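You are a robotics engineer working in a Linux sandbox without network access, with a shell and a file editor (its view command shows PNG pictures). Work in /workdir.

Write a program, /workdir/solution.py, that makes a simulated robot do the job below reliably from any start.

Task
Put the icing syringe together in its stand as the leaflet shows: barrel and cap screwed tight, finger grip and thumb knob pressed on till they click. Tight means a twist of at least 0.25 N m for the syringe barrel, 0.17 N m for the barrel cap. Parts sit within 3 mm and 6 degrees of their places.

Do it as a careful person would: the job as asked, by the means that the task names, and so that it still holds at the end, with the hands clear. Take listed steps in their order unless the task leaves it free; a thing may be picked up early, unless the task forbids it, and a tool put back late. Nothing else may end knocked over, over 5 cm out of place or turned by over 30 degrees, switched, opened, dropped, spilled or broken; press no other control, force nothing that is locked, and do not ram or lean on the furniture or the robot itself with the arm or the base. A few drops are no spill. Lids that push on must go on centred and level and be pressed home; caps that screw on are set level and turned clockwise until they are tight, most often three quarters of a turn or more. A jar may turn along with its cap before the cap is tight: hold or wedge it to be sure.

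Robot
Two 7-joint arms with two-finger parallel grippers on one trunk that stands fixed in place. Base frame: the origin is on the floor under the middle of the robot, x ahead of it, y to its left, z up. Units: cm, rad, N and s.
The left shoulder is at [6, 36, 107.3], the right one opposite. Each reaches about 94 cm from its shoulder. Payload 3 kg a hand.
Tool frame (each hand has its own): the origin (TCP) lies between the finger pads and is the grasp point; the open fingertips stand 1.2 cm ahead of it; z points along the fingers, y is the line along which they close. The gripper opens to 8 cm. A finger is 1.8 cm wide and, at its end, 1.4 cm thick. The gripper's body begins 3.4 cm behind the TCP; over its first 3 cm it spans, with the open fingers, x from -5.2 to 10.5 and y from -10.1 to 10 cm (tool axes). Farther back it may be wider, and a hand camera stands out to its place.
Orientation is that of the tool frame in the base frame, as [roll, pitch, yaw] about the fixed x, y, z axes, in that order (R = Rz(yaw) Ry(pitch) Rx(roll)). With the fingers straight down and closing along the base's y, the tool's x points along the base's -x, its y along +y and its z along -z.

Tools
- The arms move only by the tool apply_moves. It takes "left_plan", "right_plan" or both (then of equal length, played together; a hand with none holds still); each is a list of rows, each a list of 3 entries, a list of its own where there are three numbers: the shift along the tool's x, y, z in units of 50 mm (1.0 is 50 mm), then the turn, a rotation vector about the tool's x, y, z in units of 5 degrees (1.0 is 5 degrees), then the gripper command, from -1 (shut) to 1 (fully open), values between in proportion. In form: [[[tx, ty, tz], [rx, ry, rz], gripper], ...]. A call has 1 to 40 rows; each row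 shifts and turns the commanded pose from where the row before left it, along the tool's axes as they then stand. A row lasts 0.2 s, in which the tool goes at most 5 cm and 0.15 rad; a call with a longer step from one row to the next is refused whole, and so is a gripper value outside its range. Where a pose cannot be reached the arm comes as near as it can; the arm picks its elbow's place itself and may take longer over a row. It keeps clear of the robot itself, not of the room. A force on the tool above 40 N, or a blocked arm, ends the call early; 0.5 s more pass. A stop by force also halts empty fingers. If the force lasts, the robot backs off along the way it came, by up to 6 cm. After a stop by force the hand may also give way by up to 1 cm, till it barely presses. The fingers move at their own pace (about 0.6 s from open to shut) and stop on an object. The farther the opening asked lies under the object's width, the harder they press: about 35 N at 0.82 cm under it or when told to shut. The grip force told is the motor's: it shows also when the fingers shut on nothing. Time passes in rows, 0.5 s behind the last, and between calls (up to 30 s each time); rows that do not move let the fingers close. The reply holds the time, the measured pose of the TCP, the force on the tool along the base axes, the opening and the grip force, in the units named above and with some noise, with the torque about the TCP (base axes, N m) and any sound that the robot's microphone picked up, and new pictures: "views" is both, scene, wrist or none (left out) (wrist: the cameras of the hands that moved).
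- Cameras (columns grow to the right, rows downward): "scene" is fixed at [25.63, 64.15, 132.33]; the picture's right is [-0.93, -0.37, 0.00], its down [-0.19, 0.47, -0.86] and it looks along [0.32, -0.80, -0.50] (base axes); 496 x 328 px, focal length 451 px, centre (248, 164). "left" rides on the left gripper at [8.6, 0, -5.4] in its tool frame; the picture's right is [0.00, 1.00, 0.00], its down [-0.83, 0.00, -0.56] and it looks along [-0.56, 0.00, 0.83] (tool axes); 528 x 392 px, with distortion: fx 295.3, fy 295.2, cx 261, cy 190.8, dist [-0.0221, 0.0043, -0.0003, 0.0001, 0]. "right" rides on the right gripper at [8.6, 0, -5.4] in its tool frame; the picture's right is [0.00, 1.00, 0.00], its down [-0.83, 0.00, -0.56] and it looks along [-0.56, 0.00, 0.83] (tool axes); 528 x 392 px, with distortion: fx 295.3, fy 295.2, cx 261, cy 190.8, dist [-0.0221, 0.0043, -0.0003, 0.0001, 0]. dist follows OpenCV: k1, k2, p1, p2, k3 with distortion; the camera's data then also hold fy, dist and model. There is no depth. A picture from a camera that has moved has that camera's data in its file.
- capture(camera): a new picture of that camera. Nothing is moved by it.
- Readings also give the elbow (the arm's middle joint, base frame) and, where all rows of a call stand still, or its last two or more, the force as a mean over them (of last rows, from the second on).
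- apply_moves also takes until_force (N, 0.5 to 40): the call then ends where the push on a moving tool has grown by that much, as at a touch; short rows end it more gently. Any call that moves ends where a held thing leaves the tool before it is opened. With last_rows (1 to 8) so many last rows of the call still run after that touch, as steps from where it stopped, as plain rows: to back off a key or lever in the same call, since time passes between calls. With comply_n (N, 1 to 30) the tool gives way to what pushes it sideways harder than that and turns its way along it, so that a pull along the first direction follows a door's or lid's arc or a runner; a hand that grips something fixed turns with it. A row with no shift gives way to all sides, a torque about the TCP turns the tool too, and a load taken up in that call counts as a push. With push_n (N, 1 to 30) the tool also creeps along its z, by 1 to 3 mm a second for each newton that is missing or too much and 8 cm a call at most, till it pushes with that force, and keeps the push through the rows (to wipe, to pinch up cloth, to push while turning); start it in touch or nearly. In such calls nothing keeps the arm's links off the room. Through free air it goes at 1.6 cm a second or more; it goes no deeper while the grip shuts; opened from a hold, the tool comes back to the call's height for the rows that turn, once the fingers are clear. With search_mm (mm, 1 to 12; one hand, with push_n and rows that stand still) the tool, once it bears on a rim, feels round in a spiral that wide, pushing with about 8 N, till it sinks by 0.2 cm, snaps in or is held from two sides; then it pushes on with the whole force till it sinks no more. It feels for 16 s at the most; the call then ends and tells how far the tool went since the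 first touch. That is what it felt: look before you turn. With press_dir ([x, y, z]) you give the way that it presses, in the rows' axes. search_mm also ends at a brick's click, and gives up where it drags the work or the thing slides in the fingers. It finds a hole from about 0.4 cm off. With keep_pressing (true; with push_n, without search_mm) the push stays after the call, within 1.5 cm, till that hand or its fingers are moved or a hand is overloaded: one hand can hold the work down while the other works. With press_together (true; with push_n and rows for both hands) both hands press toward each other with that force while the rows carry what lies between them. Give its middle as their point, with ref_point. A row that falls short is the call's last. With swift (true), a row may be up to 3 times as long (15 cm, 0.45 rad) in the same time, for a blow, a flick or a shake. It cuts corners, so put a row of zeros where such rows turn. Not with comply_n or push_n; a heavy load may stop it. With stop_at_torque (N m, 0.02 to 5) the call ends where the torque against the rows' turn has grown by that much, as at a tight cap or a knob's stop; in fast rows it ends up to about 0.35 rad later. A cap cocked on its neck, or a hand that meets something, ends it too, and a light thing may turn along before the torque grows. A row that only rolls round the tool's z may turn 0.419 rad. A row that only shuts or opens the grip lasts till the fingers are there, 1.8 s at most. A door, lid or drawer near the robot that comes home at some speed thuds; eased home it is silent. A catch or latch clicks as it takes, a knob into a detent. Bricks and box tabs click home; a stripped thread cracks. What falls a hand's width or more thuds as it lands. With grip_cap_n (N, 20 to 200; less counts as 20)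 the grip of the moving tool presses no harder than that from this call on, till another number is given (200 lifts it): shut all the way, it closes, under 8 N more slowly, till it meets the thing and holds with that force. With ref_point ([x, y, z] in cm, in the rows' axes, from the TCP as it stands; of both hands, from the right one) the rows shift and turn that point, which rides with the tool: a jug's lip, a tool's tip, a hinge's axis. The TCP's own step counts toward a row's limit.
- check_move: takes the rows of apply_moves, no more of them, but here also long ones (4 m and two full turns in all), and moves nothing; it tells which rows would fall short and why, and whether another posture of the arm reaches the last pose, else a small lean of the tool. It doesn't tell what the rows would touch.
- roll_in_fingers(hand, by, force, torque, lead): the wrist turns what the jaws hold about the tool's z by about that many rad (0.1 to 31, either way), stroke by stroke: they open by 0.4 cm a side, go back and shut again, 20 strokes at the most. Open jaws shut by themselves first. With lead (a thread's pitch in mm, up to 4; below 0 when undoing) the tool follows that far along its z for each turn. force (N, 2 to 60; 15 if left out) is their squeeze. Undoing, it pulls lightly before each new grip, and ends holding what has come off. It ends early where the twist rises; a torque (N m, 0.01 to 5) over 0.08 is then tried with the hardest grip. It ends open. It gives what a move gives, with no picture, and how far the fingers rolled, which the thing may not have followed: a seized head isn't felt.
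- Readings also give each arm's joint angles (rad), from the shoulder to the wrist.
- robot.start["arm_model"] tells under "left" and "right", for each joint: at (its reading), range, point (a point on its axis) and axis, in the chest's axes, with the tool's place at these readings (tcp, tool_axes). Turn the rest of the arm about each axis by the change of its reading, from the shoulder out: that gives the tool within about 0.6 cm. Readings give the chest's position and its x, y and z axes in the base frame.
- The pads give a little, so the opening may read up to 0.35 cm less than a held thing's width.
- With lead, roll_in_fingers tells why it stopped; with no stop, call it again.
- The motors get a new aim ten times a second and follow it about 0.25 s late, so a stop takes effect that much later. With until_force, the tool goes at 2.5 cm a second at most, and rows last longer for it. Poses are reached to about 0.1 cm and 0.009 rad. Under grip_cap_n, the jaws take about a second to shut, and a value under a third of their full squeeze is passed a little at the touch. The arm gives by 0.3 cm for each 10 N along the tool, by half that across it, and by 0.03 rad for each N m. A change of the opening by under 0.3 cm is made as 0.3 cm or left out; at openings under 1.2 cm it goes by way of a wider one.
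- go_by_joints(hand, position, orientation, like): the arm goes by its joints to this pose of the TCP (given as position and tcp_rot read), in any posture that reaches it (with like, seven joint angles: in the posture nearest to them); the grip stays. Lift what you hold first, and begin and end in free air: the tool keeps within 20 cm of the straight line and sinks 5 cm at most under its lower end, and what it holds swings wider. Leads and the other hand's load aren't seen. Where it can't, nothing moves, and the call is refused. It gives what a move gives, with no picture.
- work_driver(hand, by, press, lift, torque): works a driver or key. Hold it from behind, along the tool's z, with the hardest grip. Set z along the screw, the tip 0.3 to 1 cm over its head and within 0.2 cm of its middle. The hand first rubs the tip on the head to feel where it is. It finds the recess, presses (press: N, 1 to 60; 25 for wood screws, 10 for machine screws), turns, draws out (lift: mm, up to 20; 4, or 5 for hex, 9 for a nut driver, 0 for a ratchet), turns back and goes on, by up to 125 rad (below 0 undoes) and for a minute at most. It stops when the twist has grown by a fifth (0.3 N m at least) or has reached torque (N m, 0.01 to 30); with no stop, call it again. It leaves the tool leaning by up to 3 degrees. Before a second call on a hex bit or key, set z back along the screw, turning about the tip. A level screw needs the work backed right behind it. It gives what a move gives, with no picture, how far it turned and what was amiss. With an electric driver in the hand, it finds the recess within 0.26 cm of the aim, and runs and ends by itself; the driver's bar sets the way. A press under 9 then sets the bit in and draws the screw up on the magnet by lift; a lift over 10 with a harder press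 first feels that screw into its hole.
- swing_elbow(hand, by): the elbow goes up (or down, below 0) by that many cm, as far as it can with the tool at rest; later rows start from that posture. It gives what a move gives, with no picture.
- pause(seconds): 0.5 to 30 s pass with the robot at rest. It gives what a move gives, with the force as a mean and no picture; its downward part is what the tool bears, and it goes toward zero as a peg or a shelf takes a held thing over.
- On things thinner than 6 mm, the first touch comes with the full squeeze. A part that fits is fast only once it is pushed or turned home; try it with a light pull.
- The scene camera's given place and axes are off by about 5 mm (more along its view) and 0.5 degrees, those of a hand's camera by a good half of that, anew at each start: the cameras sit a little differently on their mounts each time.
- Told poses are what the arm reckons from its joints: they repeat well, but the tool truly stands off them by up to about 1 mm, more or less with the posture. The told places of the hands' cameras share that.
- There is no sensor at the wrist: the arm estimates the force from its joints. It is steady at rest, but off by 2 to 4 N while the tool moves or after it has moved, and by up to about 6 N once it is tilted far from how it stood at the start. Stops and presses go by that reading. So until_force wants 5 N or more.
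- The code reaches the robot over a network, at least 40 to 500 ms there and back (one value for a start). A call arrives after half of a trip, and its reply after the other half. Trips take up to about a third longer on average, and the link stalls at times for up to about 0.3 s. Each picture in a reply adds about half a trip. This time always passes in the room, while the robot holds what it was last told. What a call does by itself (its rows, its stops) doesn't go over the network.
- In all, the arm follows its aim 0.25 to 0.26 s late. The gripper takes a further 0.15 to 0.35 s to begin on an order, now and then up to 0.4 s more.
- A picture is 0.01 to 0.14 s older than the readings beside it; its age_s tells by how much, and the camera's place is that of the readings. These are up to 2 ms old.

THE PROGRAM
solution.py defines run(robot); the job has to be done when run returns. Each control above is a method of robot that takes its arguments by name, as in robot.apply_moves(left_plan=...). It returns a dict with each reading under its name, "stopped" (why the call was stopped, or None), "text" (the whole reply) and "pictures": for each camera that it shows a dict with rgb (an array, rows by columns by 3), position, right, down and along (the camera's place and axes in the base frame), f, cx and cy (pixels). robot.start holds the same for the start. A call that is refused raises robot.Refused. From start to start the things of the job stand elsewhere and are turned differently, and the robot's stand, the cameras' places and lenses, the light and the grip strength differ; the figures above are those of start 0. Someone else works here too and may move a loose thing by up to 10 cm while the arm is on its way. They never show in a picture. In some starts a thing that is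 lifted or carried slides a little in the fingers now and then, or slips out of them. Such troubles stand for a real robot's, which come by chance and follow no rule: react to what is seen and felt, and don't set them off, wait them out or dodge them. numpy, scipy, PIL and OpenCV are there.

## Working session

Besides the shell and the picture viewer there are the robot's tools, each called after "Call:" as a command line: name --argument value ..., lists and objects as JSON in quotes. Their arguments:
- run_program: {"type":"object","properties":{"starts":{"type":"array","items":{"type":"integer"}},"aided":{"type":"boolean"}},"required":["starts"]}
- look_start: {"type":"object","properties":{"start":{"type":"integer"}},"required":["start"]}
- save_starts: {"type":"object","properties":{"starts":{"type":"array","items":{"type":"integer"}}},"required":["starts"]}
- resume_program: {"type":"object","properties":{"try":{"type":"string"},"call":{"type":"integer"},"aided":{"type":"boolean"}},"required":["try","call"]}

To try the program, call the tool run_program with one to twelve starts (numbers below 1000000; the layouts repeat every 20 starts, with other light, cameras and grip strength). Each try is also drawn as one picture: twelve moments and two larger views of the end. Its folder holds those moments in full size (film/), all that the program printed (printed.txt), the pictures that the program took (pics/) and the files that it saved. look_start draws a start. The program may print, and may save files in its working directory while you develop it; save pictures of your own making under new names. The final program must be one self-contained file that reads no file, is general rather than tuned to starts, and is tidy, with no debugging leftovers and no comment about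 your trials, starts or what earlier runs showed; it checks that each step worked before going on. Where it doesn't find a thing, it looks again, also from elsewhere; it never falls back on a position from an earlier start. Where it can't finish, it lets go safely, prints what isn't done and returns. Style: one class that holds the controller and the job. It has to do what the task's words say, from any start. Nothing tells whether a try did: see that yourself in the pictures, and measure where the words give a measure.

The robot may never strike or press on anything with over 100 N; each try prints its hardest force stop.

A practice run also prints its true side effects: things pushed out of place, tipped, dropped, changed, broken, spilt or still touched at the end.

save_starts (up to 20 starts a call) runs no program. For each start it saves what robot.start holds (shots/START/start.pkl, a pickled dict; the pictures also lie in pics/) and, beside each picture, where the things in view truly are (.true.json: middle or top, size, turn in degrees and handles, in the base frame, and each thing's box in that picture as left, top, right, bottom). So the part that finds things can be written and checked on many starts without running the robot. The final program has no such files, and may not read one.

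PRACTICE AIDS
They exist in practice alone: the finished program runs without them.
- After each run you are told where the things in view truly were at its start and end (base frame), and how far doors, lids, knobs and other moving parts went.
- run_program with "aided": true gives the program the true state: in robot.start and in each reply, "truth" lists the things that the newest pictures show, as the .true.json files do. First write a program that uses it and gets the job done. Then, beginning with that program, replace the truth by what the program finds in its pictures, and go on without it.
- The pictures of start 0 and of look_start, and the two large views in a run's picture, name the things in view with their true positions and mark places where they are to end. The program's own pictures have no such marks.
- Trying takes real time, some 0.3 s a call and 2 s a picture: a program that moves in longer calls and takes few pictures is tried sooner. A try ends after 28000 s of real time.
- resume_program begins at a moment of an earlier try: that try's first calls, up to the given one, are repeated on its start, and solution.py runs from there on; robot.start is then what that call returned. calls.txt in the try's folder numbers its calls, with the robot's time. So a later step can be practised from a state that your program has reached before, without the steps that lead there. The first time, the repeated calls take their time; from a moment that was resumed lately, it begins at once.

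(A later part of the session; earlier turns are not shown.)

Call:
run_program --starts '[81,84,86]' --aided true

```text
start 81: the program ran to its end; ended at 1598 s after 811 calls; force stops 0; side effects: none; picture: runs/039_start81/film.png
truly, at the start (base frame, cm): syringe stand middle [53.3, -1.4, 77.2], turned -93.0 degrees; nozzle ring middle [41.0, 12.5, 75.1], turned -93.0 degrees; star nozzle middle [43.3, 22.9, 76.8], turned -137.0 degrees; silicone seal middle [54.9, 18.8, 78.4], turned -90.0 degrees; syringe plunger middle [60.0, -28.6, 80.7], turned 160.0 degrees; syringe barrel middle [48.9, -21.2, 76.0], turned 50.0 degrees; barrel cap middle [41.7, 0.5, 75.4], turned 58.0 degrees; finger grip middle [40.0, -8.4, 75.3], turned 86.0 degrees; thumb knob middle [63.4, -18.6, 74.9], turned -132.0 degrees; syringe leaflet middle [69.2, 6.6, 88.3], turned -91.0 degrees; nozzle holder middle [54.9, 15.2, 76.2], turned -90.0 degrees; roller cage middle [49.5, 38.4, 74.9], turned -72.0 degrees; bronze bush middle [42.0, 47.5, 74.9], turned -90.0 degrees; turntable leaflet middle [71.8, 52.5, 88.3], turned -90.0 degrees
truly, at the end (base frame, cm): syringe stand middle [53.4, -1.4, 77.2], turned -98.0 degrees; nozzle ring middle [53.4, -1.4, 80.7], turned -99.0 degrees; star nozzle middle [53.4, -1.4, 79.8], turned -139.0 degrees; silicone seal middle [53.4, -1.4, 80.6], turned -85.0 degrees; syringe plunger middle [53.4, -1.4, 89.4], turned -172.0 degrees; syringe barrel middle [53.4, -1.4, 85.9], turned 96.0 degrees; barrel cap middle [53.4, -1.4, 91.1], turned 128.0 degrees; finger grip middle [53.4, -1.4, 92.7], turned 82.0 degrees; thumb knob middle [53.4, -1.4, 96.1], turned -108.0 degrees; centre knob middle [40.5, 70.5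, 74.7], turned -90.0 degrees; bronze bush middle [42.0, 47.5, 74.9], turned -90.0 degrees; turntable foot middle [51.5, 60.0, 77.1], turned -90.0 degrees; roller cage middle [49.5, 38.4, 74.9], turned -72.0 degrees; small platter middle [50.0, 81.5, 74.9], turned -90.0 degrees; turntable leaflet middle [71.8, 52.5, 88.3], turned -90.0 degrees

start 84: the program ran to its end; ended at 2497 s after 1381 calls; force stops 0; side effects: none; picture: runs/039_start84/film.png
truly, at the start (base frame, cm): syringe stand middle [61.6, 9.2, 77.2], turned -90.0 degrees; nozzle ring middle [52.2, 21.2, 75.1], turned -169.0 degrees; star nozzle middle [55.3, -6.4, 76.8], turned -63.0 degrees; silicone seal middle [65.6, 28.6, 78.4], turned -89.0 degrees; syringe plunger middle [64.5, -17.9, 80.7], turned 51.0 degrees; syringe barrel middle [64.5, -4.4, 76.0], turned 75.0 degrees; barrel cap middle [51.6, 6.2, 75.4], turned -90.0 degrees; finger grip middle [52.6, -17.6, 75.3], turned -159.0 degrees; thumb knob middle [49.1, -8.6, 74.9], turned -93.0 degrees; nozzle holder middle [65.6, 25.0, 76.2], turned -89.0 degrees; roller cage middle [59.5, 48.4, 74.9], turned -72.0 degrees; syringe leaflet middle [80.0, 7.5, 88.3], turned -91.0 degrees
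truly, at the end (base frame, cm): syringe stand middle [61.6, 9.1, 77.2], turned -98.0 degrees; nozzle ring middle [61.6, 9.1, 80.7], turned -39.0 degrees; syringe plunger middle [61.6, 9.1, 89.4], turned 45.0 degrees; syringe barrel middle [61.6, 9.1, 85.9], turned 53.0 degrees; barrel cap middle [61.6, 9.1, 91.1], turned -6.0 degrees; finger grip middle [61.6, 9.1, 92.7], turned 82.0 degrees; thumb knob middle [61.6, 9.1, 96.1], turned -99.0 degrees; bronze bush middle [52.0, 57.5, 74.9], turned -90.0 degrees; centre knob middle [50.5, 80.5, 74.7], turned -90.0 degrees; roller cage middle [59.5, 48.4, 74.9], turned -72.0 degrees

start 86: the program ran to its end; ended at 152 s after 225 calls; force stops 0; side effects: none; picture: runs/039_start86/film.png
truly, at the start (base frame, cm): syringe stand middle [52.4, -4.1, 77.2], turned -87.0 degrees; nozzle ring middle [39.2, 2.2, 75.1], turned -164.0 degrees; star nozzle middle [44.0, 26.4, 76.8], turned 112.0 degrees; silicone seal middle [54.5, 17.1, 78.4], turned -90.0 degrees; syringe plunger middle [42.0, -28.5, 80.7], turned 122.0 degrees; syringe barrel middle [51.0, -20.5, 76.0], turned 127.0 degrees; barrel cap middle [39.5, -8.9, 75.4], turned -133.0 degrees; finger grip middle [42.3, 14.4, 75.3], turned 36.0 degrees; thumb knob middle [68.1, -24.4, 74.9], turned 171.0 degrees; nozzle holder middle [54.5, 13.5, 76.2], turned -90.0 degrees; syringe leaflet middle [69.9, 7.3, 88.3], turned -84.0 degrees; roller cage middle [49.5, 38.4, 74.9], turned -72.0 degrees; bronze bush middle [42.0, 47.5, 74.9], turned -90.0 degrees; turntable leaflet middle [71.8, 52.5, 88.3], turned -90.0 degrees
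truly, at the end (base frame, cm): syringe stand middle [52.4, -4.1, 77.2], turned -87.0 degrees; nozzle ring middle [39.2, 2.2, 75.1], turned -164.0 degrees; star nozzle middle [44.0, 26.4, 76.8], turned 112.0 degrees; silicone seal middle [54.5, 17.1, 78.4], turned -90.0 degrees; syringe plunger middle [42.0, -28.5, 80.7], turned 122.0 degrees; syringe barrel middle [51.0, -20.5, 76.0], turned 127.0 degrees; barrel cap middle [39.5, -8.9, 75.4], turned -133.0 degrees; finger grip middle [42.3, 14.4, 75.3], turned 36.0 degrees; thumb knob middle [68.1, -24.4, 74.9], turned 171.0 degrees; centre knob middle [40.5, 70.5, 74.7], turned -90.0 degrees; bronze bush middle [42.0, 47.5, 74.9], turned -90.0 degrees; turntable foot middle [51.5, 60.0, 77.1], turned -90.0 degrees; nozzle holder middle [54.5, 13.5, 76.2], turned -90.0 degrees; syringe leaflet middle [69.9, 7.3, 88.3], turned -84.0 degrees; roller cage middle [49.5, 38.4, 74.9], turned -72.0 degrees; small platter middle [50.0, 81.5, 74.9], turned -90.0 degrees
Not done: ring, nozzle, seal, barrel, plunger, cap, grip, knob; there is no clear way for the arm.
Not done: parking the hand; there is no clear way for the arm.
```

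```bash
cd /workdir; head -70 runs/039_start86/log.txt | cut -c1-220
```

```text
> survey t0 cpu1 #0 right
 #5 picture 1
 #8 picture 2
 #11 picture 3
 #14 picture 4
 #19 picture 5
 #22 picture 6
 #25 picture 7
 #28 picture 8
 search True stand at [52.49, -4.07, 77.18] tilt 0.1 yaw 94.5 m 0.43 sh 1.00 | true [52.4, -4.1, 77.2] t0 y-87 (1.4s)
 search True ring at [39.06, 2.35, 75.09] tilt 0.0 yaw 76.7 m 0.44 sh 1.00 | true [39.2, 2.2, 75.1] t0 y-164 (7.0s)
 search True cap at [39.65, -8.8, 75.25] tilt 0.0 yaw -8.7 m 0.45 sh 1.00 | true [39.5, -8.9, 75.4] t0 y-133 (6.6s)
 search True knob at [68.14, -24.47, 74.89] tilt 0.0 yaw 1.8 m 0.64 sh 1.00 | true [68.1, -24.4, 74.9] t0 y171 (1.3s)
 #31 picture 9
 #34 picture 10
 #37 picture 11
 #42 picture 12
 #45 picture 13
 #48 picture 14
 search True ring at [39.17, 2.26, 75.04] tilt 0.0 yaw 76.5 m 0.64 sh 1.00 | true [39.2, 2.2, 75.1] t0 y-164 (1.9s)
 search True cap at [39.54, -8.89, 75.33] tilt 0.0 yaw 9.2 m 0.66 sh 1.00 | true [39.5, -8.9, 75.4] t0 y-133 (2.7s)
 search True knob at [68.19, -24.33, 74.9] tilt 0.0 yaw -5.1 m 0.74 sh 1.00 | true [68.1, -24.4, 74.9] t0 y171 (1.3s)
 search True barrel at [51.05, -20.47, 75.92] tilt 90.0 yaw 36.9 m 0.68 sh 1.00 | true [51.0, -20.5, 76.0] t90 y127 (2.1s)
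 search True plunger at [42.07, -28.47, 80.77] tilt 0.0 yaw 27.3 m 0.60 sh 1.00 | true [42.0, -28.5, 80.7] t0 y122 (1.6s)
 search True grip at [42.31, 14.47, 75.33] tilt 0.0 yaw 36.3 m 0.74 sh 1.00 | true [42.3, 14.4, 75.3] t0 y36 (2.2s)
 search True nozzle at [44.06, 26.5, 76.83] tilt 0.0 yaw -0.5 m 0.64 sh 1.00 | true [44.0, 26.4, 76.8] t0 y112 (3.0s)
 search True seal at [54.51, 17.17, 78.37] tilt 0.0 yaw 0.1 m 0.76 sh 1.00 | true [54.5, 17.1, 78.4] t0 y-90 (1.8s)
left [0.17, -0.04, 0.26] [0.01, -0.03, -0.23]
right [0.17, -0.03, -0.29] [-0.12, -0.08, -0.46]
FLIP ring
> pick ring t69 cpu37 #48 left
 plan right kind 0 slant 30 op 6.2 cost 1.2 rest 103 (11.6s)
 #53 picture 15
 !! cheapest RuntimeError('there is no room for the hand')
FLIP END
> draw_back t106 cpu49 #53 right
> mount ring t109 cpu49 #54 right
 > pick ring t109 cpu49 #54 right
  plan left kind 0 slant 0 op 6.2 cost 0.4 rest None (0.1s)
  #55 check (row 7: joint 5, 6, 7 at its end (1 is at the shoulder); short by 2.2 cm and 0.017 rad; another posture of the arm reach
  #56 check (row 7: joint 5, 6, 7 at its end (1 is at the shoulder); short by 2.2 cm and 0.017 rad; another posture of the arm reach
  #57 check (row 8: joint 6, 7 at its end (1 is at the shoulder); short by 4.4 cm and 0.035 rad; another posture of the arm reaches 
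  #58 check (row 7: joint 5, 6, 7 at its end (1 is at the shoulder); short by 2.2 cm and 0.017 rad; another posture of the arm reach
  #59 check (row 7: joint 5, 6, 7 at its end (1 is at the shoulder); short by 2.2 cm and 0.017 rad; another posture of the arm reach
  #60 check (row 8: joint 6, 7 at its end (1 is at the shoulder); short by 4.4 cm and 0.035 rad; another posture of the arm reaches 
  !! travel RuntimeError('there is no clear way for the arm')
> draw_back t109 cpu49 #60 right
> mount ring t112 cpu49 #61 right
 > pick ring t112 cpu49 #61 right
  plan left kind 0 slant 0 op 6.2 cost 0.5 rest None (0.1s)
  #62 check (row 5: joint 5, 6 at its end (1 is at the shoulder); short by 2.1 cm and 0.017 rad; another posture of the arm reaches 
  #63 check (row 5: joint 5, 6 at its end (1 is at the shoulder); short by 2.1 cm and 0.017 rad; another posture of the arm reaches 
  #64 check (row 5: joint 5, 6 at its end (1 is at the shoulder); short by 4.1 cm and 0.035 rad; another posture of the arm reaches 
  #65 check (row 5: joint 5, 6 at its end (1 is at the shoulder); short by 2.1 cm and 0.017 rad; another posture of the arm reaches 
  #66 check (row 5: joint 5, 6 at its end (1 is at the shoulder); short by 2.1 cm and 0.017 rad; another posture of the arm reaches 
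  #67 check (row 5: joint 5, 6 at its end (1 is at the shoulder); short by 4.1 cm and 0.035 rad; another posture of the arm reaches 
  !! travel RuntimeError('there is no clear way for the arm')
> draw_back t112 cpu50 #67 right
> mount ring t114 cpu50 #68 right
 > pick ring t114 cpu50 #68 right
  plan left kind 0 slant 0 op 6.2 cost 0.8 rest None (0.1s)
  #69 check (row 2: joint 5, 6 at its end (1 is at the shoulder); short by 3.1 cm and 0.017 rad; another posture of the arm reaches 
  #70 check (row 2: joint 5, 6 at its end (1 is at the shoulder); short by 3.1 cm and 0.017 rad; another posture of the arm reaches 
  #71 check (row 1: joint 5, 6 at its end (1 is at the shoulder); short by 2.8 cm and 0.017 rad; another posture of the arm reaches 
  #72 check (row 2: joint 5, 6 at its end (1 is at the shoulder); short by 3.1 cm and 0.017 rad; another posture of the arm reaches 
  #73 check (row 2: joint 5, 6 at its end (1 is at the shoulder); short by 3.1 cm and 0.017 rad; another posture of the arm reaches 
  #74 check (row 1: joint 5, 6 at its end (1 is at the shoulder); short by 2.8 cm and 0.017 rad; another posture of the arm reaches 
  !! travel RuntimeError('there is no clear way for the arm')
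> draw_back t114 cpu50 #74 right
> mount ring t116 cpu50 #75 right
```

```bash
cd /workdir; for s in 81 84; do echo == $s; grep -e FLIP -e '!!' -e 'plan ' -e 'search ' -e '> find' -e '> set_down' -e mounted -e shove -e 'track False' runs/039_start$s/log.txt | tail -n +13 | cut -c1-150; done
```

```text
== 81
FLIP ring
  search True ring at [40.95, 12.45, 75.02] tilt 0.0 yaw 26.7 m 0.64 sh 1.00 | true [41.0, 12.5, 75.1] t0 y-93 (2.7s)
 shove right [-1.58, 6.19, 0.0] drags False op 0 cost 8.5 (1.0s)
  search True ring at [39.29, 16.83, 75.01] tilt 0.0 yaw 97.9 m 0.65 sh 1.00 | true [39.3, 16.9, 75.1] t0 y-82 (2.6s)
 shove right [5.57, -4.83, 0.0] drags False op 0 cost 7.3 (0.2s)
  search True ring at [42.42, 12.87, 75.02] tilt 0.0 yaw 100.6 m 0.67 sh 1.00 | true [42.4, 13.0, 75.1] t0 y-79 (2.8s)
 shove right [4.38, -1.37, 0.0] drags False op 8 cost 7.6 (0.7s)
  search True ring at [45.69, 11.5, 75.03] tilt 0.0 yaw 34.2 m 0.64 sh 1.00 | true [45.7, 11.6, 75.1] t0 y-86 (2.8s)
 shove left [-0.05, 4.35, 0.0] drags False op 0 cost 4.6 (0.2s)
 !! pick RuntimeError('the ring stays in a tight spot')
FLIP END
  plan left kind 0 slant 0 op 6.2 cost 2.0 rest None (0.1s)
mounted ring ([53.3, -1.4, 80.7], 0, [79.6, 81.7])
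  plan right kind 0 slant 0 op 3.3 cost 1.1 rest None (0.3s)
mounted nozzle ([53.3, -1.5, 79.8], 0, [77.0, 82.7])
  plan left kind 0 slant 0 op 5.2 cost 3.3 rest None (0.1s)
mounted seal ([53.3, -1.5, 81.4], 10, [80.6, 82.1])
  plan right kind 0 slant 60 op 5.1 cost 0.6 rest 0 (0.6s)
 > set_down t586 cpu466 #237 right
  !! send RuntimeError('the barrel slipped out of the fingers')
 > find barrel t591 cpu466 #240 right
  search True barrel at [45.57, -17.44, 75.88] tilt 90.0 yaw 146.1 m 0.70 sh 1.00 | true [45.5, -17.3, 76.0] t90 y146 (1.5s)
  plan right kind 0 slant 60 op 5.1 cost 1.5 rest 0 (0.9s)
 > set_down t618 cpu469 #260 right
  plan left kind 0 slant 0 op 5.1 cost 0.8 rest None (0.3s)
  !! send RuntimeError('the barrel slipped out of the fingers')
 > find barrel t658 cpu471 #285 left
  !! travel RuntimeError('there is no clear way for the arm')
 > find barrel t666 cpu471 #295 left
  !! travel RuntimeError('there is no clear way for the arm')
 > find barrel t673 cpu471 #308 left
  !! travel RuntimeError('there is no clear way for the arm')
 > find barrel t684 cpu471 #321 left
  search True barrel at [49.5, -15.88, 79.02] tilt 0.0 yaw 2.6 m 0.58 sh 1.00 | true [49.5, -15.9, 79.0] t0 y133 (2.8s)
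  plan left kind 0 slant 0 op 5.1 cost 2.5 rest None (0.3s)
mounted barrel ([53.4, -1.4, 85.9], 0, [80.9, 90.9])
  plan right kind 0 slant 0 op 2.2 cost 1.5 rest None (0.3s)
mounted plunger ([53.4, -1.5, 89.4], 0, [82.7, 96.2])
FLIP cap
  search True cap at [41.63, 0.49, 75.32] tilt 0.0 yaw -4.2 m 0.60 sh 1.00 | true [41.7, 0.5, 75.4] t0 y58 (3.3s)
 plan left kind 0 slant 24 op 2.9 cost 3.9 rest 90 (22.7s)
> set_down t948 cpu528 #466 left
!! travel RuntimeError('there is no clear way for the arm')
FLIP END
  plan right kind 1 slant 60 op 6.2 cost 1.5 rest 15 (1.1s)
  search True cap at [47.38, -19.39, 76.43] tilt 90.0 yaw -49.6 m 0.64 sh 1.00 | true [47.4, -19.3, 76.4] t90 y-50 (1.9s)
 > set_down t988 cpu532 #496 right
  plan right kind 0 slant 0 op 3.2 cost 0.8 rest None (0.2s)
  search True cap at [47.09, -18.74, 75.4] tilt 0.0 yaw -2.1 m 0.71 sh 1.00 | true [47.1, -18.7, 75.4] t0 y125 (1.9s)
mounted cap ([53.4, -1.4, 91.1], 0, [89.7, 92.5])
FLIP grip
 plan right kind 0 slant 15 op 4.2 cost 1.1 rest 103 (3.2s)
> set_down t1160 cpu540 #609 right
FLIPPED grip [45.0, -20.1, 75.3] 180
FLIP END
 > find grip t1180 cpu540 #623 right
  search True grip at [45.0, -20.25, 75.33] tilt 180.0 yaw 98.7 m 0.79 sh 1.00 | true [45.0, -20.1, 75.3] t180 y99 (1.7s)
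  plan right kind 0 slant 165 op 4.2 cost 0.7 rest 90 (3.9s)
 > set_down t1209 cpu546 #643 right
  plan right kind 0 slant 45 op 4.2 cost 4.2 rest 15 (2.3s)
  search True grip at [43.31, -13.01, 75.29] tilt 0.0 yaw 139.6 m 0.84 sh 1.00 | true [43.3, -13.0, 75.3] t0 y140 (1.7s)
  track False grip at [43.31, -13.01, 75.29] tilt 0.0 yaw -40.4 m 0.84 sh 1.00 | true [43.3, -13.0, 75.3] t0 y140 (1.7s)
  plan right kind 0 slant 0 op 4.2 cost 1.2 rest None (0.1s)
mounted grip ([53.4, -1.4, 92.7], 0, [91.3, 94.0])
FLIP knob
  search True knob at [63.34, -18.66, 74.95] tilt 0.0 yaw 1.5 m 0.76 sh 1.00 | true [63.4, -18.6, 74.9] t0 y-132 (1.0s)
 shove right [-8.1, -3.17, 0.0] drags False op 0 cost 3.3 (0.1s)
  search True knob at [56.45, -22.39, 74.91] tilt 0.0 yaw -0.6 m 0.81 sh 1.00 | true [56.5, -22.3, 74.9] t0 y-136 (1.0s)
 shove right [-3.77, -1.6, 0.0] drags False op 0 cost 0.8 (0.2s)
  search True knob at [53.52, -22.72, 74.94] tilt 0.0 yaw 6.3 m 0.79 sh 1.00 | true [53.5, -22.6, 74.9] t0 y-142 (0.9s)
 shove right [1.74, -4.3, 0.0] drags False op 0 cost 0.8 (0.2s)
  search True knob at [55.52, -25.17, 74.93] tilt 0.0 yaw -5.8 m 0.80 sh 1.00 | true [55.5, -25.1, 74.9] t0 y-140 (0.9s)
 shove right [3.45, 1.73, 0.0] drags False op 0 cost 0.7 (0.2s)
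 !! pick RuntimeError('the knob stays in a tight spot')
FLIP END
  plan right kind 0 slant 0 op 4.0 cost 0.3 rest None (0.1s)
  search True knob at [57.87, -22.96, 74.9] tilt 0.0 yaw -4.0 m 0.80 sh 1.00 | true [57.9, -22.9, 74.9] t0 y-141 (0.9s)
  track False knob at [57.87, -22.96, 74.9] tilt 0.0 yaw -5.8 m 0.80 sh 1.00 | true [57.9, -22.9, 74.9] t0 y-141 (1.0s)
  plan right kind 0 slant 0 op 4.0 cost 0.3 rest None (0.1s)
mounted knob ([53.4, -1.4, 96.1], 0, [95.2, 97.0])
== 84
FLIP ring
 plan left kind 0 slant 30 op 6.2 cost 1.8 rest 103 (11.6s)
> set_down t121 cpu53 #58 left
FLIPPED ring [52.8, 31.8, 76.5] 90
> find ring t139 cpu53 #71 left
 search True ring at [52.79, 31.82, 76.5] tilt 90.0 yaw -10.1 m 0.71 sh 1.00 | true [52.8, 31.8, 76.5] t90 y170 (1.2s)
 plan left kind 2 slant 120 op 7.0 cost 3.6 rest 180 (1.3s)
> set_down t169 cpu56 #90 left
FLIPPED ring [54.8, 27.0, 76.6] 180
FLIP END
 > find ring t189 cpu57 #103 left
  search True ring at [54.69, 27.28, 75.03] tilt 180.0 yaw -3.3 m 0.74 sh 1.00 | true [54.8, 27.0, 76.6] t180 y60 (1.3s)
  plan left kind 1 slant 165 op 6.2 cost 0.2 rest 103 (3.4s)
  !! send RuntimeError('the ring slipped out of the fingers')
 > find ring t219 cpu62 #123 left
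  search True ring at [54.87, 27.24, 75.01] tilt 180.0 yaw -3.6 m 0.75 sh 1.00 | true [54.7, 27.2, 75.1] t178 y56 (1.3s)
  plan left kind 1 slant 165 op 6.2 cost 0.9 rest 103 (3.7s)
 > set_down t250 cpu67 #143 left
  plan right kind 0 slant 90 op 6.2 cost 2.6 rest 30 (3.4s)
  search True ring at [55.82, 28.03, 76.55] tilt 90.1 yaw 32.0 m 0.69 sh 1.00 | true [55.9, 28.1, 76.5] t90 y-148 (1.3s)
  track False ring at [55.82, 28.03, 76.55] tilt 90.1 yaw -148.0 m 0.69 sh 1.00 | true [55.9, 28.1, 76.5] t90 y-148 (1.3s)
  plan right kind 2 slant 75 op 7.0 cost 5.0 rest 30 (1.7s)
  !! send RuntimeError('the ring slipped out of the fingers')
 > find ring t308 cpu75 #174 right
  search True ring at [55.16, 28.67, 76.59] tilt 90.0 yaw 20.2 m 0.69 sh 1.00 | true [55.2, 28.7, 76.5] t90 y-160 (1.2s)
  plan right kind 2 slant 75 op 7.0 cost 3.2 rest 30 (1.7s)
 > set_down t342 cpu78 #193 right
  plan left kind 0 slant 15 op 6.2 cost 3.7 rest None (0.1s)
  search True ring at [55.92, 27.01, 75.06] tilt 0.0 yaw 60.5 m 0.66 sh 1.00 | true [55.9, 26.9, 75.1] t0 y-120 (1.1s)
  track False ring at [55.92, 27.01, 75.06] tilt 0.0 yaw 120.5 m 0.66 sh 1.00 | true [55.9, 26.9, 75.1] t0 y-120 (1.2s)
  plan left kind 0 slant 0 op 6.2 cost 0.7 rest None (0.1s)
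mounted ring ([61.6, 9.2, 80.7], 0, [79.6, 81.7])
  plan left kind 0 slant 0 op 3.3 cost 0.0 rest None (0.3s)
mounted nozzle ([61.6, 9.1, 79.8], 0, [77.0, 82.7])
  plan left kind 0 slant 0 op 5.2 cost 3.0 rest None (0.1s)
mounted seal ([61.5, 9.2, 80.6], 0, [80.3, 80.9])
  plan left kind 1 slant 105 op 5.1 cost 3.4 rest 15 (1.1s)
 > set_down t499 cpu88 #303 left
  !! send RuntimeError('the barrel slipped out of the fingers')
 > find barrel t507 cpu88 #309 left
  search True barrel at [53.5, 33.31, 78.96] tilt 0.0 yaw 18.6 m 0.60 sh 1.00 | true [53.5, 33.2, 79.0] t0 y-99 (1.4s)
  plan left kind 0 slant 0 op 5.1 cost 0.2 rest None (0.3s)
mounted barrel ([61.6, 9.1, 85.9], 0, [80.9, 90.9])
  plan left kind 0 slant 0 op 2.2 cost 0.4 rest None (0.3s)
mounted plunger ([61.6, 9.2, 89.4], 0, [82.7, 96.2])
FLIP cap
 plan left kind 0 slant 25 op 2.9 cost 1.3 rest 90 (15.8s)
> set_down t768 cpu110 #464 left
FLIPPED cap [54.6, 27.2, 76.4] 90
> find cap t788 cpu111 #478 left
 search True cap at [54.65, 27.23, 76.4] tilt 90.0 yaw -49.8 m 0.67 sh 1.00 | true [54.6, 27.2, 76.4] t90 y130 (2.2s)
 plan left kind 1 slant 120 op 6.2 cost 3.8 rest 180 (1.6s)
> set_down t817 cpu115 #497 left
FLIPPED cap [54.9, 27.0, 75.4] 180
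FLIP END
 > find cap t838 cpu116 #510 left
  search True cap at [54.97, 27.11, 75.37] tilt 180.0 yaw -2.7 m 0.74 sh 1.00 | true [54.9, 27.0, 75.4] t180 y15 (2.1s)
  plan left kind 1 slant 150 op 6.2 cost 0.7 rest 90 (4.2s)
 > set_down t872 cpu122 #530 left
  plan right kind 1 slant 90 op 6.2 cost 3.0 rest 30 (1.5s)
  search True cap at [57.5, 28.49, 76.55] tilt 90.0 yaw -149.6 m 0.63 sh 1.00 | true [57.6, 28.5, 76.5] t90 y-150 (2.9s)
  track False cap at [57.5, 28.49, 76.55] tilt 90.0 yaw -149.5 m 0.63 sh 1.00 | true [57.6, 28.5, 76.5] t90 y-150 (3.0s)
  plan right kind 1 slant 75 op 6.2 cost 3.8 rest 30 (1.9s)
 > set_down t927 cpu130 #560 right
  plan left kind 0 slant 15 op 3.2 cost 0.9 rest 0 (0.4s)
  search True cap at [54.77, 21.19, 75.31] tilt 0.0 yaw -1.0 m 0.74 sh 1.00 | true [54.7, 21.1, 75.4] t0 y175 (2.1s)
  track False cap at [54.77, 21.19, 75.31] tilt 0.0 yaw -100.3 m 0.74 sh 1.00 | true [54.7, 21.1, 75.4] t0 y175 (2.2s)
  plan left kind 0 slant 0 op 3.2 cost 0.0 rest None (0.1s)
mounted cap ([61.6, 9.1, 91.1], 0, [89.7, 92.5])
FLIP grip
 plan right kind 0 slant 15 op 4.2 cost 0.5 rest 103 (4.0s)
> set_down t1170 cpu139 #711 right
FLIPPED grip [60.6, -15.2, 75.1] 127
> find grip t1188 cpu140 #724 right
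 search True grip at [60.53, -15.29, 75.29] tilt 126.6 yaw -59.7 m 0.72 sh 1.00 | true [60.6, -15.2, 75.1] t127 y-60 (2.9s)
  search True grip at [60.57, -15.28, 75.16] tilt 126.2 yaw -59.9 m 0.73 sh 1.00 | true [60.6, -15.2, 75.1] t127 y-60 (2.6s)
 shove right [-4.21, -2.48, 0.0] drags False op 0 cost 0.4 (0.2s)
  search True grip at [58.43, -16.81, 75.55] tilt 92.1 yaw -68.9 m 0.74 sh 1.00 | true [58.5, -16.8, 75.4] t90 y-69 (3.0s)
 shove right [3.49, 1.31, 0.0] drags False op 0 cost 0.6 (0.2s)
  search True grip at [60.75, -16.0, 75.41] tilt 0.0 yaw 105.3 m 0.78 sh 1.00 | true [60.8, -16.0, 75.3] t0 y-75 (1.7s)
 plan right kind 0 slant 30 op 4.2 cost 0.5 rest 103 (3.6s)
> set_down t1299 cpu156 #794 right
FLIPPED grip [58.4, -16.0, 75.3] 180
FLIP END
 > find grip t1314 cpu156 #807 right
  search True grip at [58.34, -15.98, 75.42] tilt 180.0 yaw 79.9 m 0.78 sh 1.00 | true [58.4, -16.0, 75.3] t180 y80 (1.6s)
  plan right kind 0 slant 150 op 4.2 cost 0.3 rest 90 (3.2s)
 > set_down t1345 cpu161 #827 right
  plan right kind 0 slant 30 op 4.2 cost 2.8 rest 0 (0.9s)
  search True grip at [60.64, -14.9, 75.32] tilt 0.0 yaw 119.8 m 0.84 sh 1.00 | true [60.6, -14.9, 75.3] t0 y120 (1.6s)
  track False grip at [60.64, -14.9, 75.32] tilt 0.0 yaw 119.8 m 0.84 sh 1.00 | true [60.6, -14.9, 75.3] t0 y120 (1.6s)
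  plan right kind 0 slant 0 op 4.2 cost 0.0 rest None (0.1s)
  !! send RuntimeError('the grip slipped out of the fingers')
 > find grip t1397 cpu165 #858 right
  search True grip at [67.3, -0.89, 75.26] tilt 127.2 yaw 68.8 m 0.75 sh 1.00 | true [67.4, -0.9, 75.1] t127 y69 (16.1s)
   search True grip at [67.36, -0.93, 75.24] tilt 127.6 yaw -111.0 m 0.73 sh 1.00 | true [67.4, -0.9, 75.1] t127 y69 (4.6s)
  shove left [-4.72, -6.46, 0.0] drags True op 0 cost 7.0 (0.8s)
   search True grip at [67.33, -0.96, 75.23] tilt 127.2 yaw 69.0 m 0.71 sh 1.00 | true [67.4, -0.9, 75.1] t127 y69 (2.9s)
  shove left [-9.06, -7.27, 0.0] drags False op 8 cost 4.0 (0.5s)
   search True grip at [62.69, -3.56, 75.55] tilt 91.0 yaw -160.1 m 0.74 sh 1.00 | true [62.7, -3.5, 75.4] t90 y20 (3.4s)
  shove right [-8.68, -3.2, 0.0] drags False op 0 cost 4.5 (0.2s)
   search True grip at [55.17, -3.68, 75.61] tilt 91.3 yaw -26.8 m 0.77 sh 1.00 | true [55.2, -3.6, 75.4] t90 y-27 (3.4s)
  shove left [5.34, -2.65, 0.0] drags False op 0 cost 3.5 (0.2s)
  !! cheapest RuntimeError('there is no room for the hand')
   !! travel RuntimeError('there is no clear way for the arm')
   search True grip at [55.16, -3.66, 75.51] tilt 90.9 yaw -26.7 m 0.77 sh 1.00 | true [55.2, -3.6, 75.4] t90 y-27 (3.4s)
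  shove right [5.42, -2.7, 0.0] drags False op 0 cost 3.7 (0.2s)
   search True grip at [56.43, -3.72, 75.53] tilt 90.9 yaw 141.0 m 0.77 sh 1.00 | true [56.4, -3.7, 75.4] t90 y-39 (3.3s)
  shove right [8.69, -3.82, 0.0] drags False op 0 cost 4.0 (0.2s)
   search True grip at [57.32, -4.52, 75.2] tilt 127.0 yaw 142.7 m 0.78 sh 1.00 | true [57.3, -4.5, 75.1] t127 y-37 (3.0s)
  shove right [-1.6, -3.98, 0.0] drags False op 0 cost 2.5 (0.3s)
   search True grip at [56.17, -7.09, 75.18] tilt 126.5 yaw 147.4 m 0.75 sh 1.00 | true [56.2, -7.0, 75.1] t127 y-33 (3.0s)
  shove right [-0.22, -4.18, 0.0] drags False op 0 cost 1.7 (0.2s)
  !! pick RuntimeError('the grip stays in a tight spot')
   search True grip at [55.67, -9.29, 75.28] tilt 127.2 yaw -40.9 m 0.74 sh 1.00 | true [55.7, -9.2, 75.1] t127 y-41 (3.0s)
  shove right [-2.17, -4.66, 0.0] drags False op 0 cost 2.2 (0.2s)
   search True grip at [54.69, -10.51, 75.19] tilt 127.2 yaw -41.3 m 0.75 sh 1.00 | true [54.7, -10.4, 75.1] t127 y-41 (2.8s)
  shove right [-0.72, -3.69, 0.0] drags False op 0 cost 2.8 (0.2s)
   search True grip at [54.54, -11.21, 75.25] tilt 127.2 yaw -40.5 m 0.77 sh 1.00 | true [54.6, -11.2, 75.1] t127 y-40 (3.1s)
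  shove right [-1.8, -3.81, 0.0] drags False op 0 cost 2.9 (0.2s)
   search True grip at [53.26, -13.46, 75.2] tilt 127.2 yaw 132.7 m 0.78 sh 1.00 | true [53.3, -13.4, 75.1] t127 y-47 (3.0s)
  shove right [-3.39, -3.22, 0.0] drags False op 0 cost 1.9 (0.2s)
  !! pick RuntimeError('the grip stays in a tight spot')
   search True grip at [52.03, -14.63, 75.2] tilt 126.8 yaw -43.3 m 0.77 sh 1.00 | true [52.1, -14.6, 75.1] t127 y-43 (2.7s)
  shove right [-1.25, -5.3, 0.0] drags False op 0 cost 2.2 (0.2s)
   search True grip at [50.91, -17.52, 75.16] tilt 126.8 yaw -57.9 m 0.74 sh 1.00 | true [50.9, -17.5, 75.1] t127 y-58 (3.2s)
  shove right [5.09, 0.19, 0.0] drags False op 0 cost 2.4 (0.2s)
   search True grip at [52.59, -16.94, 75.55] tilt 90.7 yaw 115.7 m 0.76 sh 1.00 | true [52.6, -16.9, 75.4] t90 y-64 (3.1s)
  shove left [4.91, 2.39, 0.0] drags False op 0 cost 2.8 (0.2s)
   search True grip at [54.89, -15.73, 75.53] tilt 0.0 yaw 120.5 m 0.79 sh 1.00 | true [54.9, -15.7, 75.3] t0 y-60 (1.7s)
  plan left kind 0 slant 0 op 4.2 cost 3.3 rest None (0.1s)
mounted grip ([61.6, 9.1, 92.7], 0, [91.3, 94.0])
FLIP knob
  search True knob at [49.1, -8.62, 75.02] tilt 0.0 yaw -8.6 m 0.80 sh 1.00 | true [49.1, -8.6, 74.9] t0 y-93 (0.9s)
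 shove left [0.62, -4.82, 0.0] drags False op 0 cost 0.6 (0.2s)
  search True knob at [49.94, -11.32, 75.04] tilt 0.0 yaw -5.9 m 0.78 sh 1.00 | true [50.0, -11.3, 74.9] t0 y-90 (1.0s)
 shove left [-0.94, -3.82, 0.0] drags False op 0 cost 0.6 (0.2s)
  search True knob at [48.86, -14.21, 75.02] tilt 0.0 yaw 4.2 m 0.77 sh 1.00 | true [48.9, -14.2, 74.9] t0 y-101 (1.0s)
 shove left [0.94, -4.68, 0.0] drags False op 0 cost 1.0 (0.2s)
  search True knob at [48.83, -17.37, 75.0] tilt 0.0 yaw -4.4 m 0.78 sh 1.00 | true [48.8, -17.3, 74.9] t0 y-115 (0.9s)
 shove left [2.71, -2.6, 0.0] drags False op 0 cost 1.2 (0.2s)
 !! pick RuntimeError('the knob stays in a tight spot')
FLIP END
  plan right kind 0 slant 0 op 4.0 cost 0.7 rest None (0.1s)
  search True knob at [50.53, -19.95, 75.04] tilt 0.0 yaw -3.9 m 0.83 sh 1.00 | true [50.6, -19.9, 74.9] t0 y-124 (0.9s)
mounted knob ([61.6, 9.1, 96.1], 0, [95.2, 97.0])
```

```bash
cd /workdir; ls; wc -l src/*.py; cat src/4_arm.py
```

```text
dev
old
pics
runs
shots
solution.py
src
start0
tools
view
  175 src/1_geometry.py
  216 src/2_vision.py
  249 src/3_finding.py
  161 src/4_arm.py
  948 src/5_job.py
 1749 total


# ---------------------------------------------------------------- room for the arm

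SIDE = {'left': 1, 'right': -1}
DOWN = np.diag([-1.0, 1, -1])
CAMERA_PLACE, CAMERA_AXIS = np.array([8.6, 0, -5.4]), np.array([-0.56, 0, 0.83])
MAP_CORNER, MAP_CELL, MAP_SIZE = np.array([15.0, -70.0]), 0.25, (360, 640)
MARGINS = (0.25, 0.75, 1.25, 2.25)


def make_arm(start, hand):
    model, chest = start['arm_model'][hand], np.array(start['chest position'])
    return Record(side=SIDE[hand], zero=np.array(model['at']), limits=np.array(model['range']),
                  points=np.array(model['point']) + chest, axes=unit(np.array(model['axis'])),
                  tool=frame(np.array(model['tcp']) + chest, square(model['tool_axes'])))


def forward(arm, joints):
    """For rows of joint angles: the tool's poses, and the joints' points and axes."""
    pose, points, axes = frame(np.zeros((len(joints), 3))), [], []
    for point, axis, change in zip(arm.points, arm.axes, (joints - arm.zero).T):
        points.append(pose[:, :3, :3] @ point + pose[:, :3, 3])
        axes.append(pose[:, :3, :3] @ axis)
        spin = exp(change[:, None] * axis)
        pose = pose @ frame(point - spin @ point, spin)
    return pose @ arm.tool, np.stack(points, 1), np.stack(axes, 1)


def postures(arm, joints, start, goals):
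    """Follows the straight ways from one stance to many by damped least squares.
    Returns for each goal the joint angles, what is still missing, and points along the wrist and the forearm."""
    joints = np.tile(joints, (len(goals), 1))
    for share in np.minimum(np.arange(2, 27) // 2 / 8, 1):
        poses, (tool, points, axes) = pose_of(start + share * (goals - start)), forward(arm, joints)
        error = np.c_[(poses - tool)[:, :3, 3] / 30, log(poses[:, :3, :3] @ tool[:, :3, :3].swapaxes(1, 2))]
        slope = np.concatenate([np.cross(axes, tool[:, None, :3, 3] - points) / 30, axes], 2)
        step = (slope @ np.linalg.solve(slope.swapaxes(1, 2) @ slope + 0.002 * np.eye(6), error[..., None]))[..., 0]
        joints = np.clip(joints + step / np.maximum(1, abs(step).max(1, keepdims=True) / 0.4), *arm.limits.T)
    elbow, wrist = points[:, 3], points[:, 4]
    bar = wrist - 8.5 * arm.side * axes[:, 5]  # the forearm's bar lies on the inner side of the wrist
    links = np.concatenate([np.linspace(wrist, elbow, 8), np.linspace(bar, (wrist + elbow) / 2, 4)])
    return joints, np.linalg.norm(error, axis=1), links


def wrist_room(arm, joints):
    """How far the last joint can still roll the tool clockwise, and how far back."""
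    room = np.degrees([joints[..., 6] - arm.limits[6, 0], arm.limits[6, 1] - joints[..., 6]])
    return room[::-1] if arm.axes[6] @ arm.tool[:3, 2] > 0 else room


def stance(arm, poses):
    """Poses as position, lean from the vertical (two parts of a rotation vector) and yaw within the wrist's range."""
    ahead = poses[..., :3, 2]
    lean = unit(np.cross(-Z, ahead)) * np.arccos(np.clip(-ahead[..., 2:], -1, 1))
    level = exp(-lean) @ poses[..., :3, :3]
    centre = heading((poses[..., :3, 3] - arm.points[0]).T) - 45 * arm.side
    yaw = centre + wrap(heading(-level[..., 0].T) - centre)
    return np.concatenate([poses[..., :3, 3], lean[..., :2], np.radians(yaw)[..., None]], -1)


def pose_of(stances):
    return frame(stances[..., :3], exp(stances[..., [3, 4, 4]] * (1, 1, 0)) @ exp(stances[..., 5:] * Z) @ DOWN)


def paced(corners, step):
    """Stances along a chain of corners, after the first, a row apart: at most step cm or a small turn."""
    change = np.diff(corners, axis=0)
    shifts, turns = np.linalg.norm(change[:, :3], axis=1), np.linalg.norm(change[:, 3:5], axis=1) + abs(change[:, 5])
    at = np.r_[0, np.cumsum(np.maximum(shifts / step, turns / 0.135) + 1e-9)]
    return np.column_stack([np.interp(np.linspace(0, at[-1], int(at[-1]) + 2)[1:], at, column) for column in corners.T])


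def arch(heights, slope):
    """The lowest curve over these heights that rises and falls once, by at most slope from each to the next."""
    steps = np.arange(len(heights))
    heights = (heights - slope * abs(steps[:, None] - steps)).max(1)
    return np.minimum(np.maximum.accumulate(heights), np.maximum.accumulate(heights[::-1])[::-1])


def pointing_down(position, yaw, tilt=0):
    """Tool pose: at yaw 0 the camera is on the robot's side; a tilt above 0 points the fingers away from it."""
    return frame(position, turn(Z, yaw) @ turn(Y, -np.asarray(tilt, float)) @ DOWN)


def raised(poses, by):
    return frame((0, 0, by)) @ poses


def spun(poses, point, degrees):
    """Poses turned about the vertical through a point."""
    return frame(point, turn(Z, degrees)) @ frame(-np.asarray(point)) @ poses


def map_cells(points):
    index = ((points[..., :2] - MAP_CORNER) / MAP_CELL + 0.5).astype(np.int32)
    return index[..., 0].clip(0, MAP_SIZE[0] - 1), index[..., 1].clip(0, MAP_SIZE[1] - 1)


def height_map(things, under=None):
    heights = np.full(MAP_SIZE, TABLE, np.float32) if under is None else under.copy()
    for thing in things:
        points = apply(thing.pose, thing.shape.skin)
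        np.maximum.at(heights, map_cells(points), points[:, 2])
    return heights


def widened(heights, margin):
    """The map with everything that stands on the table grown by a margin."""
    size = 2 * int(round(margin / MAP_CELL)) + 1
    grown = cv2.dilate(heights, cv2.getStructuringElement(cv2.MORPH_ELLIPSE, (size, size)))
    return np.where(grown > TABLE + 0.05, grown + margin, np.float32(TABLE + 0.05))


@lru_cache
def hand_cloud(opening):
    solids = hand_solids(opening)
    return np.concatenate([skin(solids[:2], 0.45), skin(solids[2:6], 0.9), skin(solids[6:], 1.4)]).astype(np.float32)


def lowest_tip(axes, opening):
    """For each of the tool's orientations: where the lowest spot of the lower finger's end lies from the TCP.
    Shut fingers count as one."""
    corners = np.array(list(product((-0.95, 0.95), (opening / 2 if opening else -1.45, opening / 2 + 1.45), [1.2])))
    corners = (corners * np.where(axes[:, 2, 1, None, None] > 0, (1, -1, 1), 1)) @ axes.swapaxes(1, 2)
    lowest = corners[..., 2].min(1)
    weights = np.exp(4 * (lowest[:, None] - corners[..., 2]))[..., None]
    return np.c_[(weights * corners[..., :2]).sum(1) / weights.sum(1), lowest]


def headroom(poses, cloud, maps):
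    """For each map and each pose: how far the cloud stays above the map."""
    room = np.zeros((len(maps), len(poses)))
    for first in range(0, len(poses), 100):
        part = poses[first:first + 100].astype(np.float32)
        points = cloud @ part[:, :3, :3].swapaxes(1, 2) + part[:, None, :3, 3]
        cells = map_cells(points)
        room[:, first:first + 100] = [(points[..., 2] - heights[cells]).min(1) for heights in maps]
    return room


def clearance(poses, cloud, maps):
    """For each pose, how many of the maps the cloud stays above."""
    return (headroom(poses, cloud, maps) > 0).sum(0)


def link_room(links, heights):
    """For each posture: how far the wrist and the forearm stay above a map."""
    return (links[..., 2] - 6.5 - cv2.dilate(heights, np.ones((45, 45)))[map_cells(links)]).min(0)


def brushes(poses, opening, thing):
    """For each pose: whether the hand would touch a thing on its way down to it."""
    points = apply(thing.pose, thing.shape.skin[::3])
    points = (points - np.arange(0, 5, 0.4)[:, None, None] * Z).reshape(-1, 3).astype(np.float32)
    boxes = np.float32([(solid.min((0, 1)) - 0.12, solid.max((0, 1)) + 0.12) for solid in hand_solids(opening)[:6]])
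    touched = []
    for pose in np.float32(poses):
        local = np.ascontiguousarray(((points - pose[:3, 3]) @ pose[:3, :3]).T)
        touched.append(any(((local > low) & (local < high)).all(0).any() for low, high in boxes[..., None]))
    return np.array(touched, bool)
```

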